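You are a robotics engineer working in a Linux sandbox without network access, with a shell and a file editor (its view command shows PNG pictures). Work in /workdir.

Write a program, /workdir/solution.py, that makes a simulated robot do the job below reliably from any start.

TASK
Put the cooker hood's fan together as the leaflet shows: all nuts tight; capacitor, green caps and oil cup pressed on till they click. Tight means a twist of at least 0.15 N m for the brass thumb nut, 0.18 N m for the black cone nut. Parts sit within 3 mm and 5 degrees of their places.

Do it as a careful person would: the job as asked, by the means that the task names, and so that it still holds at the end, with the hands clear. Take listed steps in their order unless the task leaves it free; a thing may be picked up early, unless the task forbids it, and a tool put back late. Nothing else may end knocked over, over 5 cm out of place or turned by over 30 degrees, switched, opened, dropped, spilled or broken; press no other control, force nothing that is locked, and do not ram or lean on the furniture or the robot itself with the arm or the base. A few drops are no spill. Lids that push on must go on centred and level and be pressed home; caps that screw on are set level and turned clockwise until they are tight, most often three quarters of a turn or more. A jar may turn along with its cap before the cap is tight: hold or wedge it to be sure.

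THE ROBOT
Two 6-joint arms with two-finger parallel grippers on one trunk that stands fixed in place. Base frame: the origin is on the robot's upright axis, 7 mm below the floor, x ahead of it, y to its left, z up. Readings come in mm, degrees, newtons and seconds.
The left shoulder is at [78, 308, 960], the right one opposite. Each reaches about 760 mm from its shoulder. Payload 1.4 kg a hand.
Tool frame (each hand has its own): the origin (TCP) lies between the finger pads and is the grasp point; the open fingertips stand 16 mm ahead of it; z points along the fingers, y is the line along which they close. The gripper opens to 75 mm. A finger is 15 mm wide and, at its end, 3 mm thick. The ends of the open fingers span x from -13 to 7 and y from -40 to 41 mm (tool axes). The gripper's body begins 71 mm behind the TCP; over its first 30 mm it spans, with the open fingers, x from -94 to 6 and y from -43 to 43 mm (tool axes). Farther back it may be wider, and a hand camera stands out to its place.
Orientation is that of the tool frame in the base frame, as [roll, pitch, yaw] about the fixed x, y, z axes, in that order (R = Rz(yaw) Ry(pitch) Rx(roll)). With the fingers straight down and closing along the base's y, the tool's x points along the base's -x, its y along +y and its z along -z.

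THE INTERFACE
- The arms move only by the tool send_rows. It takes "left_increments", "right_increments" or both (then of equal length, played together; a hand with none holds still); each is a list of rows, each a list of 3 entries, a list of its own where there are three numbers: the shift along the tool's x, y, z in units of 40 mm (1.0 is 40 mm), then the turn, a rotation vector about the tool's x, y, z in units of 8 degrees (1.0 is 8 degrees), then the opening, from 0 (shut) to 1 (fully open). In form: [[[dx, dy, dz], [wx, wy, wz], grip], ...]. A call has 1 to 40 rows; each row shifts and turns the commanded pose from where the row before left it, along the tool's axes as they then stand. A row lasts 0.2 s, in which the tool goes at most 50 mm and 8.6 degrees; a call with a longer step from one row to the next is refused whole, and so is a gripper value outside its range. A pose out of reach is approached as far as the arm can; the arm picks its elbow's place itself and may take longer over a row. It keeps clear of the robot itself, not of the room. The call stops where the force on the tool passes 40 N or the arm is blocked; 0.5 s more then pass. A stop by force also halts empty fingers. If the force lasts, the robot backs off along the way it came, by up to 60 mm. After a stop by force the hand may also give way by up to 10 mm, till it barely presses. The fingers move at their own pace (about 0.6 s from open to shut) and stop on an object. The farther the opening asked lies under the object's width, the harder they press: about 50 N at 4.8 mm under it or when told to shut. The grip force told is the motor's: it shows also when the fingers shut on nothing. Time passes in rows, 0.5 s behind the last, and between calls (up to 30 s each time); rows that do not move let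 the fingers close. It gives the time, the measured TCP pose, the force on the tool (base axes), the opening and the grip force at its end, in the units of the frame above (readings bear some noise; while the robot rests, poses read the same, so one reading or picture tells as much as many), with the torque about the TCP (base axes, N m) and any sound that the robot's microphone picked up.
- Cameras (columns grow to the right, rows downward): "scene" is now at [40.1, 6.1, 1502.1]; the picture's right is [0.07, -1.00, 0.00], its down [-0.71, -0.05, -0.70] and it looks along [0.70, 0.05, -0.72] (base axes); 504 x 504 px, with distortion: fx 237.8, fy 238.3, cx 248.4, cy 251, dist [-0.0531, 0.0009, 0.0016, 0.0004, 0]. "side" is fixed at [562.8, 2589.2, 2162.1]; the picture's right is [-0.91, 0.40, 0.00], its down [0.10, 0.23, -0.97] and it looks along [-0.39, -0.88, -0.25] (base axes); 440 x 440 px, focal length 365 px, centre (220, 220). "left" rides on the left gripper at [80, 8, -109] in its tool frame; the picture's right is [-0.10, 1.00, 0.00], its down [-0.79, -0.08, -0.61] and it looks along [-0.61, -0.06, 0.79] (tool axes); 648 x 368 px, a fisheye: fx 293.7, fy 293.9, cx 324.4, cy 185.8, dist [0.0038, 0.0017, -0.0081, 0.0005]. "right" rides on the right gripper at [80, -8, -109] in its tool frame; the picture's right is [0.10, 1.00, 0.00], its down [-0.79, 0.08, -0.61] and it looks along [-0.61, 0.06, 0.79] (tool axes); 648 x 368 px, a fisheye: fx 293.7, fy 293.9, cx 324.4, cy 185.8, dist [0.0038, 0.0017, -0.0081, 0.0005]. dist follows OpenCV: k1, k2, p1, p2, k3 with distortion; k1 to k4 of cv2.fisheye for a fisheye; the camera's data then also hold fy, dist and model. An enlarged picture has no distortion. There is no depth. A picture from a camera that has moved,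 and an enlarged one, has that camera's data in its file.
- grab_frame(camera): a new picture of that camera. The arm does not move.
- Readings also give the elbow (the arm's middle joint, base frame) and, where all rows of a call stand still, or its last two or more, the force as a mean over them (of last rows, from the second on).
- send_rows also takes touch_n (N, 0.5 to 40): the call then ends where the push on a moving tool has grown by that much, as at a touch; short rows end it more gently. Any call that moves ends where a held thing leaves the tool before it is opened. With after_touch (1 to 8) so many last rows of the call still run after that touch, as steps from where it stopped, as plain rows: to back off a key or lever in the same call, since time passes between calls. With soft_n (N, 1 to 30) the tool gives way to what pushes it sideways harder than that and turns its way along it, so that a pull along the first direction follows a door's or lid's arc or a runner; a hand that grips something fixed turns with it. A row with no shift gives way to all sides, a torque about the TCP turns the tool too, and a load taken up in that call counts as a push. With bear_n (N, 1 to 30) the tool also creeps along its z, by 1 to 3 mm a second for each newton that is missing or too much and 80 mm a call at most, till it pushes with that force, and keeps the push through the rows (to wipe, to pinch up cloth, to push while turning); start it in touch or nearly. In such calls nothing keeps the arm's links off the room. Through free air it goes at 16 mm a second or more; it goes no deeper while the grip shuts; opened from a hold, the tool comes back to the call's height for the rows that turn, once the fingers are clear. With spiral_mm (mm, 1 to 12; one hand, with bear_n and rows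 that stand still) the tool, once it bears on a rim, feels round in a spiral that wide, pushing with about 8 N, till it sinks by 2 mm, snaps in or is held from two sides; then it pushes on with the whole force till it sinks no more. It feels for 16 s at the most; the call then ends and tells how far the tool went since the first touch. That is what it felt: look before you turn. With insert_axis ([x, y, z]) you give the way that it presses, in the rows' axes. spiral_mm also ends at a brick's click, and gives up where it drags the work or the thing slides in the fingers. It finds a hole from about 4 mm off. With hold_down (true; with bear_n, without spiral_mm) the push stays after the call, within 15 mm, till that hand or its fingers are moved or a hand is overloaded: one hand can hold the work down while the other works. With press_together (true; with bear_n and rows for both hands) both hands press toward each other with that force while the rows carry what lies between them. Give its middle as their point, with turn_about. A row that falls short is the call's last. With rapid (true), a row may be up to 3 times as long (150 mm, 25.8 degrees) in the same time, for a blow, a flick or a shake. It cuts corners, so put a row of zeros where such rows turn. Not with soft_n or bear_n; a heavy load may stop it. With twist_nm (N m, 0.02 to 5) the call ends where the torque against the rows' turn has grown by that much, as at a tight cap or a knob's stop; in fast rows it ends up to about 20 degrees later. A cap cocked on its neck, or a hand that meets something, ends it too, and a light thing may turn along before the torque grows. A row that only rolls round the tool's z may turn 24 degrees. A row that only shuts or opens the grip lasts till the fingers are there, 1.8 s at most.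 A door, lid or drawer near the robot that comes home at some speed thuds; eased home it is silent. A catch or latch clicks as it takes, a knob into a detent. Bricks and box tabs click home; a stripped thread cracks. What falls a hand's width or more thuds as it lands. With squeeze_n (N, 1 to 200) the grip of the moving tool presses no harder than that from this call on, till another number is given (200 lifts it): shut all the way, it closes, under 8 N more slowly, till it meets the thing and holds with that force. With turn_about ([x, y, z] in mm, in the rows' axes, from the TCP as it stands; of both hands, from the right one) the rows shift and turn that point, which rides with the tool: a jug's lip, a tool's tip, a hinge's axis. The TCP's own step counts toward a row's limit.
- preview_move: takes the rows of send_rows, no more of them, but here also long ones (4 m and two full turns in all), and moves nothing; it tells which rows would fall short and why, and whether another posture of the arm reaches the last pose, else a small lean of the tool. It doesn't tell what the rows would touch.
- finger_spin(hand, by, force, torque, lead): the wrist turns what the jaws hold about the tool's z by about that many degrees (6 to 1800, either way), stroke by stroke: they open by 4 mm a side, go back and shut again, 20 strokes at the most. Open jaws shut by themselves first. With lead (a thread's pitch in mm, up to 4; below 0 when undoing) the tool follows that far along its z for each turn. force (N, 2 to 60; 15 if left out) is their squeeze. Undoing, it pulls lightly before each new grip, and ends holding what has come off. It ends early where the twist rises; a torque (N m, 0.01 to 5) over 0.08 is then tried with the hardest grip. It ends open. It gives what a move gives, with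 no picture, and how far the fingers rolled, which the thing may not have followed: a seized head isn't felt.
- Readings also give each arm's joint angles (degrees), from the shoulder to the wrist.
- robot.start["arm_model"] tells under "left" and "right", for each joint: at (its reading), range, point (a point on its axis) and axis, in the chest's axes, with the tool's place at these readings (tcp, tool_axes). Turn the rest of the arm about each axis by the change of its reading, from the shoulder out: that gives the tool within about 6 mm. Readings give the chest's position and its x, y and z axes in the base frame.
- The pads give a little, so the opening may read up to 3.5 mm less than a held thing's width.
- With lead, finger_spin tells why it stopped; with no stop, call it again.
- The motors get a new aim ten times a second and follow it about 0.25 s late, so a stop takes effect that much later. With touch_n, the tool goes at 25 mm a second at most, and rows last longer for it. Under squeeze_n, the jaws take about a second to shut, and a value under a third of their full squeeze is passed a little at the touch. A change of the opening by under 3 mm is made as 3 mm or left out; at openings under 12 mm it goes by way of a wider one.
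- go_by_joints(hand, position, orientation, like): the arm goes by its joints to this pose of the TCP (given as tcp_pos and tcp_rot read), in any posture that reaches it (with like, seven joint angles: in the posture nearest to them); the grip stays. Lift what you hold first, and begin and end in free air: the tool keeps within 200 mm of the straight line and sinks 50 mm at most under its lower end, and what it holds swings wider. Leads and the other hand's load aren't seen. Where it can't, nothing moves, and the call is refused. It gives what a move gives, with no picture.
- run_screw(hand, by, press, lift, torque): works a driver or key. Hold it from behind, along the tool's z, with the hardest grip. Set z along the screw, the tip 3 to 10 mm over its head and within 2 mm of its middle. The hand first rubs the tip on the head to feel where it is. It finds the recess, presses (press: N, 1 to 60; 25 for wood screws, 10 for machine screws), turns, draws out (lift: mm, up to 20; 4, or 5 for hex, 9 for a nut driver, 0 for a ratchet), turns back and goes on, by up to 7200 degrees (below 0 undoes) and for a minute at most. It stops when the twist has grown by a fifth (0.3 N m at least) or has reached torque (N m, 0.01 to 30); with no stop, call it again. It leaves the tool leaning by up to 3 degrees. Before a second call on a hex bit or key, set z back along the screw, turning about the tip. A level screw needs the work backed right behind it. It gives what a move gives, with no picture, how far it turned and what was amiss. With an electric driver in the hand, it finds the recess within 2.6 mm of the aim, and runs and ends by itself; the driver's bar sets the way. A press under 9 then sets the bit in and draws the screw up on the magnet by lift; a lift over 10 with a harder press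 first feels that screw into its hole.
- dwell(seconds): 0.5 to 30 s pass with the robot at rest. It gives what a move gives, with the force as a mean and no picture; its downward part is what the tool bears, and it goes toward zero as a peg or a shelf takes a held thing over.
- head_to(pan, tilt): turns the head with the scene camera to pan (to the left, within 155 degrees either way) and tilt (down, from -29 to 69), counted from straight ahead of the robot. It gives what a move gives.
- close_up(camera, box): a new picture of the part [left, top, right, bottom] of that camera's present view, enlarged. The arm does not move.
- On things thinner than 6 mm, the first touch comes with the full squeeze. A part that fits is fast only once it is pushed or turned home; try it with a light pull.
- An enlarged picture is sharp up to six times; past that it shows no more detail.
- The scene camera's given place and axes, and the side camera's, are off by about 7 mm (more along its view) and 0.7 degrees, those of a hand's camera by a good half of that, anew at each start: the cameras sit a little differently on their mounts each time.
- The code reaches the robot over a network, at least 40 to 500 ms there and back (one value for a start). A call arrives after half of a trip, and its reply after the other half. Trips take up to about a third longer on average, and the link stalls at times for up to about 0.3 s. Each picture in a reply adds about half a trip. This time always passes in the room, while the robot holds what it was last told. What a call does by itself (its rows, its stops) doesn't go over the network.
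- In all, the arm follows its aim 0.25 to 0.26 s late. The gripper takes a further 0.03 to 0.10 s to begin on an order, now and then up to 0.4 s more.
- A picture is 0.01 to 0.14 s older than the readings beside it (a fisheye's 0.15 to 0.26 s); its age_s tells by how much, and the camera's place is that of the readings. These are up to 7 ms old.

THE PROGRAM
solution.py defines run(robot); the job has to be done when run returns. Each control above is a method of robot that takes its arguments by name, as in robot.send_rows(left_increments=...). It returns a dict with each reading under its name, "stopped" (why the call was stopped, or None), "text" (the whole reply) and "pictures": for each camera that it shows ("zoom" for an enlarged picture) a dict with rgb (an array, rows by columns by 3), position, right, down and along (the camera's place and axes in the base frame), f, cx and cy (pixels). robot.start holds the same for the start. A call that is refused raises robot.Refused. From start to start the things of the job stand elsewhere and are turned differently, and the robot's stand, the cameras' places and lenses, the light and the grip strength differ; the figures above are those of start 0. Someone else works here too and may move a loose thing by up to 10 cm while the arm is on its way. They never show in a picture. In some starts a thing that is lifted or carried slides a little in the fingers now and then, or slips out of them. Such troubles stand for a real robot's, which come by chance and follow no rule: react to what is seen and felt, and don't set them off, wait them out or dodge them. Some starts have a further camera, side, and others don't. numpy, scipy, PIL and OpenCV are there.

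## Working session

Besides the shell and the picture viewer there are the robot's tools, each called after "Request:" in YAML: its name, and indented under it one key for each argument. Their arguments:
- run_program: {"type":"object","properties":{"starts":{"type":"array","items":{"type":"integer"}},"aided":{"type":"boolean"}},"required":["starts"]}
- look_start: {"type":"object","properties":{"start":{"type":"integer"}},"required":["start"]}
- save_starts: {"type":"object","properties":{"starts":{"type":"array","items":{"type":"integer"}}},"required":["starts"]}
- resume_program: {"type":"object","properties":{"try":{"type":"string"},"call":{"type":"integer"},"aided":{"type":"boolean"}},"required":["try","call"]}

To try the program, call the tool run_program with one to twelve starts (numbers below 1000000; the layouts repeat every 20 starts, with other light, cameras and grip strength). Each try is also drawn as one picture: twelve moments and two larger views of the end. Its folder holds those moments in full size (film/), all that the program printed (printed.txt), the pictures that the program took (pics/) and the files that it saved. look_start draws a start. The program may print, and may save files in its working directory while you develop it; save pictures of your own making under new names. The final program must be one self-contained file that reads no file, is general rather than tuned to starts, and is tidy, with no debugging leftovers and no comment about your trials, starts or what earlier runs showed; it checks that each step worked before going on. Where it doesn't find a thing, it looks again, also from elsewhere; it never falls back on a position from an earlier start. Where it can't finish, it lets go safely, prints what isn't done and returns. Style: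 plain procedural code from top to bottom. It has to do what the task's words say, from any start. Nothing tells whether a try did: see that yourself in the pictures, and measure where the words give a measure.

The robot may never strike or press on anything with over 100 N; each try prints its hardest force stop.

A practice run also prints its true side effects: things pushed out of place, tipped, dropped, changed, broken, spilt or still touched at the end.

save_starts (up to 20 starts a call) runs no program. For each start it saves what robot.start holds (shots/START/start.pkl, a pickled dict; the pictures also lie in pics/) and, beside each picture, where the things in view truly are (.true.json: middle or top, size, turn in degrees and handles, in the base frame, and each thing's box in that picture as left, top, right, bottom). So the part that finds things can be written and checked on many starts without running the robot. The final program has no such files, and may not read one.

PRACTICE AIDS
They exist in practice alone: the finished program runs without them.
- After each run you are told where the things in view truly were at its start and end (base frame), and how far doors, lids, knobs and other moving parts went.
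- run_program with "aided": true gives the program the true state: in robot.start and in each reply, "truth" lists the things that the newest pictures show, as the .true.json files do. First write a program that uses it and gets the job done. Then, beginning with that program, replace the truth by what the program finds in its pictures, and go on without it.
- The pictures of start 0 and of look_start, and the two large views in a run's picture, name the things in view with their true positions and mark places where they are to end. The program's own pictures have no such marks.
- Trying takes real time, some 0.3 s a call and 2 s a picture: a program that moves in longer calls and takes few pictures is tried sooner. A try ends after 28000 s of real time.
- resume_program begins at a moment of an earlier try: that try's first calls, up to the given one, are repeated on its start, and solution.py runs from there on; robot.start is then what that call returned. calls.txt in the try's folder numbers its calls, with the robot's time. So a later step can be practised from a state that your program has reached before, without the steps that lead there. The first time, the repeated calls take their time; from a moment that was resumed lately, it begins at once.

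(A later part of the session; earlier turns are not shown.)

View /tmp/c.jpg

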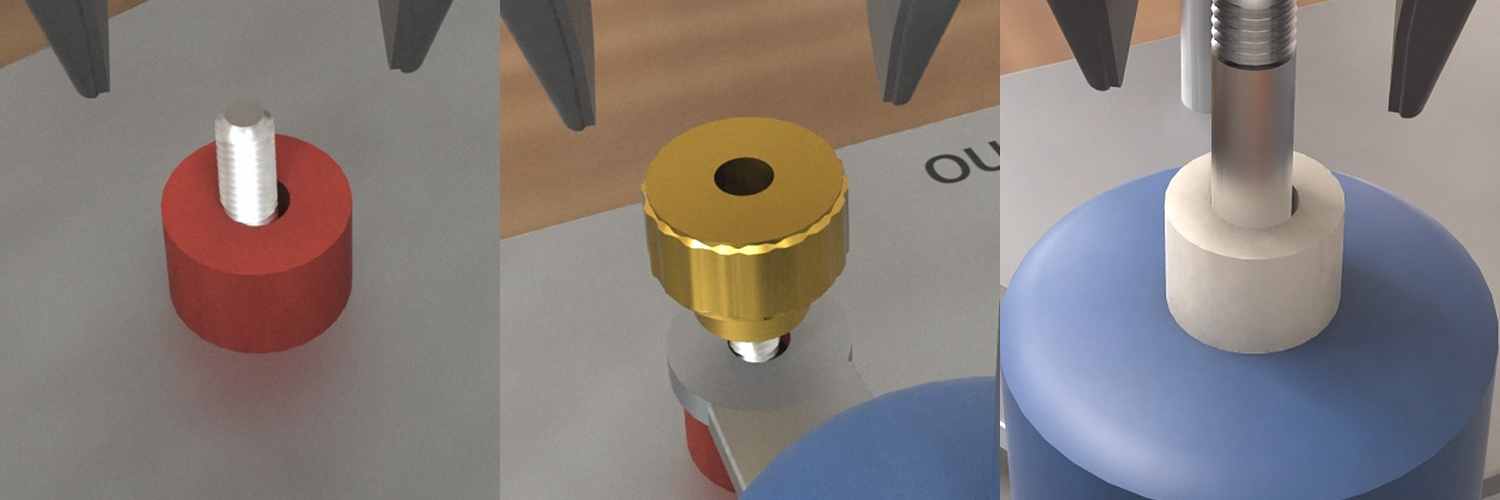

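```bash
cd /workdir && wc -l src/*.py && ls tools tmp runs | head -150
```

```text
    82 src/base0.py
    81 src/exp0.py
    28 src/m0_head.py
   197 src/m1_geometry.py
   105 src/m2_shapes.py
   169 src/m3_arm.py
   154 src/m4_paths.py
   283 src/m5_vision.py
   146 src/m6_calibrate.py
   265 src/m7_find.py
   349 src/m8_handle.py
   244 src/m8b_seat.py
     1 src/m8c_screw.py
   113 src/m8d_plate.py
    72 src/m9_run.py
   118 src/vis0.py
  2407 total
runs:
002_start0
003_start0
004_start0
004_start11
004_start3
004_start5
005_start0
006_start0
007_start0
007_start10
007_start12
007_start14
007_start16
007_start18
007_start19
007_start3
007_start4
007_start5
007_start7
007_start8
008_start0
009_start0
010_start0
011_start0
012_start0
013_start0
014_start0
015_start0
016_start0
017_start0
018_start0
019_start0
019_start3
020_start0
021_start0
022_start0
023_start0
023_start1
023_start2
023_start3
023_start4
023_start5
023_start6
023_start7
023_start8
023_start9
024_start0
025_start6
025_start9
026_start0
026_start3
026_start6
026_start9

tmp:
a.png
b.png
cal.pkl
dv.py
o.txt
o1.txt
o2.txt
platefit.pkl
platefit2.pkl
sol_dev.py
x.py

tools:
build.py
bundle.py
calib0.py
data.py
dev.py
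lg.sh
mk0.sh
mont.py
platefit.py
t1.py
t10.py
t11.py
t12.py
t2.py
t3.py
t4.py
t5.py
t6.py
t7.py
t8.py
t9.py
truths.py
u1.py
u10.py
u11.py
u12.py
u13.py
u14.py
u2.py
u3.py
u4.py
u5.py
u6.py
u7.py
u8.py
u9.py
```

```bash
cd /workdir && cat src/m0_head.py src/m1_geometry.py src/m2_shapes.py src/m3_arm.py
```

```text
"""Puts the cooker hood's fan together as its leaflet shows.

The arms calibrate themselves on the back plate, find the parts with the hand
cameras and pull the plate within reach. Then each part is stood upright if need
be, picked, lined up by eye, seated, pressed or screwed home, and checked.

Lengths are in mm, angles in degrees, poses are 4 x 4 matrices in the base frame.
"""
import heapq
import itertools
import math
import pickle, time, traceback  #DEV

import cv2
import numpy as np

cv2.setNumThreads(1)  #DEV
np.set_printoptions(precision=2, suppress=True, linewidth=220)  #DEV
SIDE = {'left': 1.0, 'right': -1.0}
OTHER = {'left': 'right', 'right': 'left'}
UP = np.array([0.0, 0.0, 1.0])

ARM = {}     # for each hand: its readings, command, calibration and load
WORLD = {}   # the robot, the table, the mats, the plate and the parts
DEV = {'n': 0, 'log': None, 'save': True}  #DEV
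def note(*words):  #DEV
    DEV['log'] = DEV['log'] or open('log.txt', 'w')  #DEV
    print('%4.0f %4d' % (WORLD.get('clock', 0), DEV.get('calls', 0)), *[round(float(w), 2) if isinstance(w, (float, np.floating)) else w for w in words], file=DEV['log'], flush=True)  #DEV
# ---------------------------------------------------------------- geometry

def rot_x(angle):
    c, s = math.cos(math.radians(angle)), math.sin(math.radians(angle))
    return np.array([[1, 0, 0], [0, c, -s], [0, s, c]])


def rot_y(angle):
    c, s = math.cos(math.radians(angle)), math.sin(math.radians(angle))
    return np.array([[c, 0, s], [0, 1, 0], [-s, 0, c]])


def rot_z(angle):
    c, s = math.cos(math.radians(angle)), math.sin(math.radians(angle))
    return np.array([[c, -s, 0], [s, c, 0], [0, 0, 1]])


def pose(rotation, position=(0, 0, 0)):
    out = np.eye(4)
    out[:3, :3], out[:3, 3] = rotation, position
    return out


def shifted(frame, offset):
    return pose(frame[:3, :3], frame[:3, 3] + offset)


def turned_about(frame, point, rotation):
    return pose(rotation, point - rotation @ point) @ frame


def apply(frame, points):
    return np.asarray(points, float) @ frame[:3, :3].T + frame[:3, 3]


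def invert(frame):
    return pose(frame[:3, :3].T, -frame[:3, :3].T @ frame[:3, 3])


def rotation_of(vector):
    return cv2.Rodrigues(np.radians(np.asarray(vector, float)))[0]


def vector_of(rotation):
    return np.degrees(cv2.Rodrigues(rotation)[0].ravel())


def offset_pose(six):
    return pose(rotation_of(six[3:]), six[:3])


def difference(goal, frame):
    """The shift and the turn, in base axes, that take frame to goal."""
    return np.r_[goal[:3, 3] - frame[:3, 3], vector_of(goal[:3, :3] @ frame[:3, :3].T)]


def length(vector):
    return math.hypot(*vector)


def unit(vector):
    return np.asarray(vector, float) / max(length(vector), 1e-9)


def heading(vector):
    return math.degrees(math.atan2(vector[1], vector[0]))


def angle_between(a, b):
    return math.degrees(math.acos(max(-1.0, min(1.0, unit(a) @ unit(b)))))


def swing(a, b):
    """The shortest rotation that takes direction a to direction b."""
    return rotation_of(unit(np.cross(a, b)) * angle_between(a, b))


def tilt_of(frame):
    return angle_between(frame[:3, 2], UP)


def spread(*sigmas):
    """Covariance of a pose from the sigmas of its shift and turn."""
    return np.diag(np.square(sigmas, dtype=float))


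# -------------------------------------------------------------- kinematics

JOINT_LOW = np.array([-100.0, -60, 41, -83, 10, -112])
JOINT_HIGH = np.array([100.0, 110, 160, 83.5, 170, 112])
FINGERS_DOWN = np.diag([-1.0, 1.0, -1.0])
WRIST_TO_TCP = np.array([44.0, 0.0, 166.3])
CAMERA_MOUNT = {'left': pose(rot_z(95.585) @ rot_x(-37.728), [80.65, 6.7, -110.1]),
                'right': pose(rot_z(84.376) @ rot_x(-37.735), [79.27, -7.57, -110.3])}

# A calibration has four rows: the joints' zeros, their sag under the arm's weight,
# the error of the camera's mount and the error of the shoulder's place.
CALIBRATION_GUESS = np.array([[0, 0.4, 0.3, -1.4, 0, 0], [0, 0.3, 0, 0.3, -0.43, 0], [0] * 6, [0, 0, 0, 0, -1, 0]])
CALIBRATION_SIGMA = np.array([[1.2, 1.2, 1.2, 2.5, 2.5, 2.5], [0.3] * 6,
                              [3, 3, 10, 0.3, 0.3, 0.3], [6, 6, 6, 0.8, 0.8, 0.8]])


def shoulder(hand):
    return np.array([60.0, 300.0 * SIDE[hand], 960.0])


def forward(hand, q):
    """The tool's pose as the robot reckons it from these joint angles."""
    side = SIDE[hand]
    wrist = rot_y(q[1] + q[2] + q[3] - 180)
    tool = wrist @ rot_x(side * (q[4] - 90)) @ rot_z(side * q[5]) @ FINGERS_DOWN
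    place = (rot_y(q[1])[:, 2] * 264 + rot_y(q[1] + q[2] - 90) @ (245, 0, 60)
             - wrist[:, 2] * 74 + tool @ WRIST_TO_TCP + (20, 0, 0))
    slew = rot_z(-side * q[0])
    return pose(slew @ tool, slew @ place + shoulder(hand))


def inverse(hand, frame):
    """The inverse of forward, or None where the arm is too short."""
    side = SIDE[hand]
    wrist = frame[:3, 3] - frame[:3, :3] @ WRIST_TO_TCP - shoulder(hand)
    slew = heading(wrist)
    m = rot_z(-slew) @ frame[:3, :3] @ FINGERS_DOWN
    pitch = math.atan2(m[0, 2], m[2, 2])
    out = length(wrist[:2]) + 74 * math.sin(pitch) - 20
    high = wrist[2] + 74 * math.cos(pitch)
    forearm = math.hypot(245, 60)
    cosine = (out ** 2 + high ** 2 - 264 ** 2 - forearm ** 2) / (2 * 264 * forearm)
    if abs(cosine) > 1:
        return None
    elbow = math.acos(cosine)
    upper = math.atan2(out, high) - math.atan2(forearm * math.sin(elbow), 264 + forearm * cosine)
    lower = elbow + math.atan2(60, 245)
    roll = math.atan2(-m[1, 2], math.hypot(m[1, 0], m[1, 1]))
    angles = np.degrees([0, upper, lower, pitch + math.pi - upper - lower,
                         math.pi / 2 + side * roll, side * math.atan2(m[1, 0], m[1, 1])])
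    angles[0] = -side * slew
    return angles


def weight_on(q):
    """How hard the arm's own weight loads each joint, in rough units."""
    pitch, roll = math.radians(q[1] + q[2] + q[3] - 180), math.radians(q[4] - 90)
    upper, lower = math.sin(math.radians(q[1])), math.sin(math.radians(q[1] + q[2] - 13.76))
    wrist = -math.sin(pitch) * math.cos(roll)
    return np.array([0, upper + 0.6 * lower + 0.15 * wrist, lower + 0.25 * wrist, wrist,
                     math.sin(roll) * math.cos(pitch), 0])


def drag(q):
    """By how much each joint trails its command while it slides."""
    return np.array([0.42, 0.4 + 1.2 * abs(weight_on(q)[1]), 1.15, 1.3, 1.0, 0.9])


def shoulder_error(hand, calibration):
    error = calibration[3]
    return shifted(turned_about(np.eye(4), shoulder(hand), rotation_of(error[3:])), error[:3])


def true_tool(hand, calibration, q):
    """Where the tool really is when the joints read q."""
    angles = q + calibration[0] + calibration[1] * weight_on(q)
    return shoulder_error(hand, calibration) @ forward(hand, angles)


def camera_mount(hand, calibration):
    return CAMERA_MOUNT[hand] @ offset_pose(calibration[2])


def tool_at(hand, q):
    return true_tool(hand, ARM[hand]['calibration'], q)


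def tool_now(hand):
    return tool_at(hand, ARM[hand]['q'])


def joints_for(hand, frame, room=0.0):
    """The readings at which the tool really is at frame, or None if out of reach."""
    calibration = ARM[hand]['calibration']
    q = inverse(hand, invert(shoulder_error(hand, calibration)) @ frame)
    if q is None:
        return None
    q = q - calibration[0]
    q = q - calibration[1] * weight_on(q)
    return q if room_in_joints(q) >= room else None


def room_in_joints(q):
    return min((q - JOINT_LOW).min(), (JOINT_HIGH - q).min())


def jacobian(hand, q, point):
    """Shift and turn, per degree of each joint, of a point given in the tool's frame."""
    frames = [forward(hand, q + step) @ pose(np.eye(3), point)
              for step in np.vstack([np.zeros(6), 0.05 * np.eye(6)])]
    return np.array([difference(frame, frames[0]) for frame in frames[1:]]).T / 0.05
# ------------------------------------------------------------------ shapes

def circle(radius, step):
    count = max(8, int(2 * math.pi * radius / step))
    angles = (np.arange(count) + 0.37) * 2 * math.pi / count
    return np.c_[np.cos(angles), np.sin(angles), np.zeros(count)]


def spaced(a, b, step):
    a, b = np.array(a, float), np.array(b, float)
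    count = max(1, round(length(b - a) / step))
    return a + ((np.arange(count) + 0.5) / count)[:, None] * (b - a)


def box_corners(box):
    return np.array(list(itertools.product(*zip(*box))))


def make_shape(lathes, blocks=(), step=1.0):
    """A solid of turned pieces (centre, profile of radius and height) and blocks (low, high, yaw).

    It holds its creases and walls, which cameras see, and a skin of points for the
    hands to keep clear of.
    """
    cones, creases, tangents, walls, skin = [], [], [], [], []
    for (x, y), profile in lathes:
        profile = np.array(profile, float)
        for i, (radius, z) in enumerate(profile):
            ends = i in (0, len(profile) - 1)
            sharp = ends or angle_between(profile[i] - profile[i - 1], profile[i + 1] - profile[i]) > 32
            if radius and sharp and not (i and np.array_equal(profile[i], profile[0])):
                ring = circle(radius, min(step, radius / 2.5))
                creases.append(ring * radius + (x, y, z))
                tangents.append(np.cross(UP, ring) * 2 * math.pi * radius / len(ring))
            skin.append(circle(radius, step + 3) * radius + (x, y, z))
        for a, b in zip(profile, profile[1:]):
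            cones.append((x, y, *a, *b))
            skin += [circle(r, 2 * step + 4) * r + (x, y, z) for r, z in spaced(a, b, 2 * step + 4)]
            if a[1] != b[1]:
                levels = spaced(a, b, step)
                walls += [(x, y, r, z, (b[0] - a[0]) / (b[1] - a[1]), abs(b[1] - a[1]) / len(levels))
                          for r, z in levels]
    blocks = [(np.array(low), np.array(high), rot_z(yaw)) for low, high, yaw in blocks]
    for low, high, turn in blocks:
        for a, b in itertools.combinations(box_corners((low, high)), 2):
            if np.count_nonzero(a - b) == 1:
                line = spaced(a, b, step) @ turn.T
                beside = line[:, None] + box_corners(0.05 * np.outer((-1, 1), a == b)) @ turn.T
                filled = np.any([((lo < beside @ r) & (beside @ r < hi)).all(axis=2) for lo, hi, r in blocks], axis=0)
                creases.append(line[filled.sum(axis=1) % 4 > 0])
                tangents.append(np.tile(turn @ (b - a) / len(line), (len(creases[-1]), 1)))
                skin.append(np.vstack([a, b, spaced(a, b, step + 3)]) @ turn.T)
    skin = np.vstack(skin)
    centre = np.array([0, 0, skin[:, 2].max() / 2])
    return {'cones': np.reshape(cones, (-1, 6)), 'walls': np.reshape(walls, (-1, 6)), 'blocks': blocks,
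            'creases': np.vstack(creases), 'tangents': np.vstack(tangents), 'skin': skin,
            'centre': centre, 'height': skin[:, 2].max(), 'girth': np.hypot(*skin.T[:2]).max(),
            'size': np.linalg.norm(skin - centre, axis=1).max()}


def tube(inner, outer, bottom, top):
    return [(inner, bottom), (outer, bottom), (outer, top), (inner, top), (inner, bottom)]


AXIS = (0.0, 0.0)
STUD_ANGLES, POST_ANGLES = (90, 210, 330), (20, 160, 270)
STUDS = [tuple(62 * rot_z(angle)[:2, 0]) for angle in STUD_ANGLES]
POSTS = [tuple(100 * rot_z(angle)[:2, 0]) for angle in POST_ANGLES]
PLATE_SLAB = np.array([115.75, 110.65, 10.0])
MAT_HEIGHT = 10.0

SHAPES = {
    'plate': make_shape(
        [(post, [(4.95, 10), (4.95, 115.8), (2.9, 115.8), (2.9, 128.7), (2, 129.7), (0, 129.7)]) for post in POSTS]
        + [(stud, [(2.65, 10), (2.65, 34.7), (1.9, 35.7), (0, 35.7)]) for stud in STUDS],
        [((-115.75, -110.65, 3), PLATE_SLAB, 0),
         ((69.7, -98.3, 10), (110.3, -94.45, 20.2), 0), ((69.7, -75.55, 10), (110.3, -71.7, 20.2), 0),
         ((69.7, -98.3, 10), (73.55, -71.7, 20.2), 0), ((106.45, -98.3, 10), (110.3, -71.7, 20.2), 0)], 3.5),
    'capacitor': make_shape([], [((-16, -9, 0), (16, 9, 34), 0)], 1.5),
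    'rubber mount': make_shape([(AXIS, tube(3.5, 10, 0, 12))]),
    'motor': make_shape(
        [(AXIS, [(0, 0), (26, 0), (26, 31), (4, 31), (4, 65), (3, 65), (3, 72), (2, 73), (0, 73)])]
        + [(stud, tube(3.8, 11, 0, 4)) for stud in STUDS],
        [((15, -9, 0), (56, 9, 4), angle) for angle in STUD_ANGLES], 2),
    'thumb nut': make_shape(
        [(AXIS, [(3.35, 0), (7, 0), (7, 7), (11.1, 7), (11.1, 17.3), (10.6, 18), (3.35, 18), (3.35, 0)])]),
    'spacer': make_shape([(AXIS, tube(4.4, 9, 0, 12))]),
    'impeller': make_shape(
        [(AXIS, [(4.4, 0), (64, 0), (64, 3), (12, 3), (12, 18), (4.4, 18), (4.4, 0)]),
         (AXIS, [(64, 3), (64, 42), (54, 42)])], step=2.5),
    'cone nut': make_shape(
        [(AXIS, [(0, 14), (4, 14), (4, 0), (13.8, 0), (13.8, 13), (13.2, 13), (12.6, 18.5),
                 (10.4, 23.7), (7, 27.5), (3.2, 29.5), (0, 29.9)])]),
    'housing': make_shape(
        [(AXIS, [(78, 104), (78, 0), (81, 0), (81, 108), (53, 108), (53, 122), (50, 122), (50, 105)])]
        + [(post, tube(3.9, 11, 104, 108)) for post in POSTS],
        [((-27.5, 74, 66), (27.5, 114.5, 105), 0)]
        + [((70, -9, 104), (94, 9, 108), angle) for angle in POST_ANGLES], 3),
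    'green cap': make_shape([(AXIS, [(0, 12), (3.4, 12), (3.4, 0), (8, 0), (8, 16), (6, 18), (0, 18)])]),
    'grease guard': make_shape(
        [(AXIS, [(49, 0), (49, 8.5), (55, 8.5), (55, 11.5), (45, 11.5), (24.5, 24.5), (24.5, 27.5),
                 (18, 27.5), (18, 40.6), (16.6, 42), (0, 42)])], step=2.5),
    'oil cup': make_shape(
        [(AXIS, [(0, 26), (18.5, 26), (18.5, 0), (23, 0), (23, 26), (20, 29), (0, 29)])], step=1.5),
}
# -------------------------------------------------------------- arm control

STIFFNESS = np.array([80.0, 80, 80, 10, 10, 10])      # N m for each radian
REST_BIAS = np.array([0, -0.2, -0.3, 0, 0, 0])
GEAR_GIVE = np.array([0.17, 0.04, 0, 0.03, 0.14, 0.11])


def take_readings(reply):
    WORLD['clock'] = reply['clock']  #DEV
    DEV['calls'] = DEV.get('calls', -1) + 1  #DEV
    for hand, arm in ARM.items():
        q = np.delete(np.array(reply[hand + '_joint angles']), 2)
        lever = jacobian(hand, q, (0, 0, 0))[:3]
        miss = reply[hand + '_tcp_pos'] - forward(hand, q)[:3, 3]
        store_joints(hand, q + np.linalg.solve(lever.T @ lever + 3 * np.eye(6), lever.T @ miss))
        arm['read'] = reply[hand + '_tcp_pos'], reply[hand + '_tcp_rot']
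        arm['width'] = reply[hand + '_width']
        arm['force'] = np.array(reply[hand + '_contact_force'])
        arm['torque'] = np.array(reply[hand + '_wrist_torque'])


def store_joints(hand, q):
    """Keeps the joint angles, less what the gears give under the present command."""
    arm = ARM[hand]
    strain = arm.setdefault('aim', q) - q - REST_BIAS
    arm['q'] = q - GEAR_GIVE * np.clip(strain / drag(q), -1, 1)


def go_by_joints(hand, position, orientation):
    """A move that also sets the command anew, so that it is known again."""
    roll, pitch, yaw = orientation
    aim = inverse(hand, pose(rot_z(yaw) @ rot_y(pitch) @ rot_x(roll), position))
    try:
        reply = WORLD['robot'].go_by_joints(hand=hand, position=list(position), orientation=list(orientation))
    except WORLD['robot'].Refused:
        note('REFUSED go_by_joints', traceback.format_exc()[-200:])  #DEV
        ARM[hand]['aim'] = ARM[hand]['q']
        return
    ARM[hand]['aim'] = ARM[hand]['q'] if aim is None else aim
    take_readings(reply)


def send(hand, aims, **options):
    """Plays joint commands as rows, and tells whether they all ran."""
    arm = ARM[hand]
    fine = [arm['aim']]
    for aim in aims:
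        step = difference(forward(hand, aim), forward(hand, fine[-1]))
        pieces = 1 + int(max(length(step[:3]) / 46, length(step[3:]) / 8.3))
        fine += list(np.linspace(fine[-1], aim, pieces + 1)[1:])
    frames = [forward(hand, aim) for aim in fine]
    steps = [invert(a) @ b for a, b in zip(frames, frames[1:])]
    rows = [[(step[:3, 3] / 40).tolist(), (vector_of(step[:3, :3]) / 8).tolist(), float(arm['opening']) / 75]
            for step in steps]
    arm['aim'] = fine[-1]
    for first in range(0, len(rows), 40):
        reply = WORLD['robot'].send_rows(**{hand + '_increments': rows[first:first + 40]}, **options)
        take_readings(reply)
        WORLD['clicks'] += 'click' in reply['text']
        odd = [l for l in reply['text'].split('\n') if not l.startswith(('left_', 'right_', 'chest', 'head', 'clock', 'right joints', 'left joints'))]  #DEV
        if odd: note('REPLY', hand, odd)  #DEV
        if reply['stopped'] or 'out of reach' in reply['text']:
            go_by_joints(hand, *arm['read'])
            return False
    return True


def lean(hand, q, force, point):
    """The extra command with which a point of the tool pushes with this force."""
    return jacobian(hand, q, point)[:3].T @ force * math.degrees(1) ** 2 / 1000 / STIFFNESS


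def sag_per_newton(hand, q):
    return lean(hand, q, UP, apply(ARM[hand]['hold'], SHAPES[ARM[hand]['part']['kind']]['centre']))


def at_rest(hand, q):
    """The command that holds the joints, and the load, at q without pulling them either way."""
    part = ARM[hand]['part']
    return q + REST_BIAS + (part.get('weight', 0) * sag_per_newton(hand, q) if part else 0)


def leading_aims(hand, path):
    """Commands that run ahead of a joint path by just what friction takes."""
    q = ARM[hand]['q']
    way = np.clip((ARM[hand]['aim'] - at_rest(hand, q)) / drag(q), -1, 1)
    aims = []
    for last, q in zip([q] + list(path), path):
        way = np.clip(way + (q - last) / 0.3, -1, 1)
        aims.append(at_rest(hand, q) + way * drag(q))
    return aims


def follow(hand, path):
    aims = leading_aims(hand, path)
    done = send(hand, aims + [aims[-1], at_rest(hand, path[-1])])  #DEV
    if ARM[hand]['part'] and 'weight' in ARM[hand]['part']: note('residual', path[-1] - ARM[hand]['q'], sag_per_newton(hand, path[-1]))  #DEV
    return done  #DEV
    return send(hand, aims + [aims[-1], at_rest(hand, path[-1])])


def paced(hand, corners, speed):
    """Rows along joint-space corners, at most speed mm each, easing in and out."""
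    dense = [corners[0]] + [q for a, b in zip(corners, corners[1:]) for q in np.linspace(a, b, 9)[1:]]
    frames = [forward(hand, q) for q in dense]
    steps = [difference(b, a) for a, b in zip(frames, frames[1:])]
    times = np.cumsum([0] + [max(length(s[:3]) / speed, length(s[3:]) / 7.8, 1e-6) for s in steps])
    count = math.ceil(times[-1] + 2)
    rates = np.minimum(np.minimum(np.arange(1, count + 1) / 2, np.arange(count, 0, -1) / 3.3 - 0.12), 1)
    moments = np.cumsum(rates) / rates.sum() * times[-1]
    return list(np.array([np.interp(moments, times, column) for column in np.array(dense).T]).T)


def straight(hand, start, goal):
    """Joint angles along a straight line, as far as the arm reaches."""
    step = difference(goal, start)
    count = 1 + int(max(length(step[:3]) / 12, length(step[3:]) / 5))
    frames = [pose(rotation_of(step[3:] * t) @ start[:3, :3], start[:3, 3] + step[:3] * t)
              for t in np.linspace(0, 1, count + 1)[1:]]
    return list(itertools.takewhile(lambda q: q is not None, (joints_for(hand, f, -2.5) for f in frames)))


def glide(hand, goal, speed=12):
    """Moves the tool along a straight line."""
    corners = straight(hand, tool_now(hand), goal)
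    return bool(corners) and follow(hand, paced(hand, [ARM[hand]['q']] + corners, speed))


def nudge(hand, step):
    """Shifts sticking joints by fractions of a degree, with one short kick."""
    arm = ARM[hand]
    before = arm['q']
    if np.abs(step).max() > 1:
        follow(hand, [before + step * t for t in (0.5, 0.85, 1)])
        return
    way = np.sign(step) * (np.abs(step) > 0.04)
    which = (way > 0).astype(int), np.arange(6)
    kick = way * (drag(before) + arm['stiction'][which] + 2.1 * np.abs(step))
    send(hand, [at_rest(hand, before) + kick, at_rest(hand, before + step)])
    short = way * (before + step - arm['q'])
    arm['stiction'][which] = np.clip(arm['stiction'][which] + np.clip(0.8 * short, -0.25, 0.25), -0.8, 2)


def correction(hand, error, point, yaw_lever=0.0):
    """The step of the shoulder and the wrist joints that removes a small error."""
    weights = np.array([1, 1, 1, 0, 0, math.radians(yaw_lever)])
    joints = [1, 3, 4, 5] if yaw_lever else [1, 3, 4]
    lever = jacobian(hand, ARM[hand]['q'], point)[:, joints] * weights[:, None]
    step = np.zeros(6)
    step[joints] = np.linalg.solve(lever.T @ lever + 0.02 * np.eye(len(joints)), lever.T @ (weights * error))
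    return step


def trim(hand, goal, within=1.2, tries=4):
    """Brings the TCP the last millimetres to its goal."""
    for _ in range(tries):
        error = difference(goal, tool_now(hand))
        if length(error[:3]) < within:
            break
        nudge(hand, np.clip(correction(hand, error, (0, 0, 0)), -2, 2))


def set_jaws(hand, opening, squeeze=200):
    ARM[hand]['opening'] = min(75, opening)
    send(hand, [ARM[hand]['aim']] * (2 if squeeze == 200 else 4), squeeze_n=squeeze)


def relax(hand):
    send(hand, [at_rest(hand, ARM[hand]['q'])])
```

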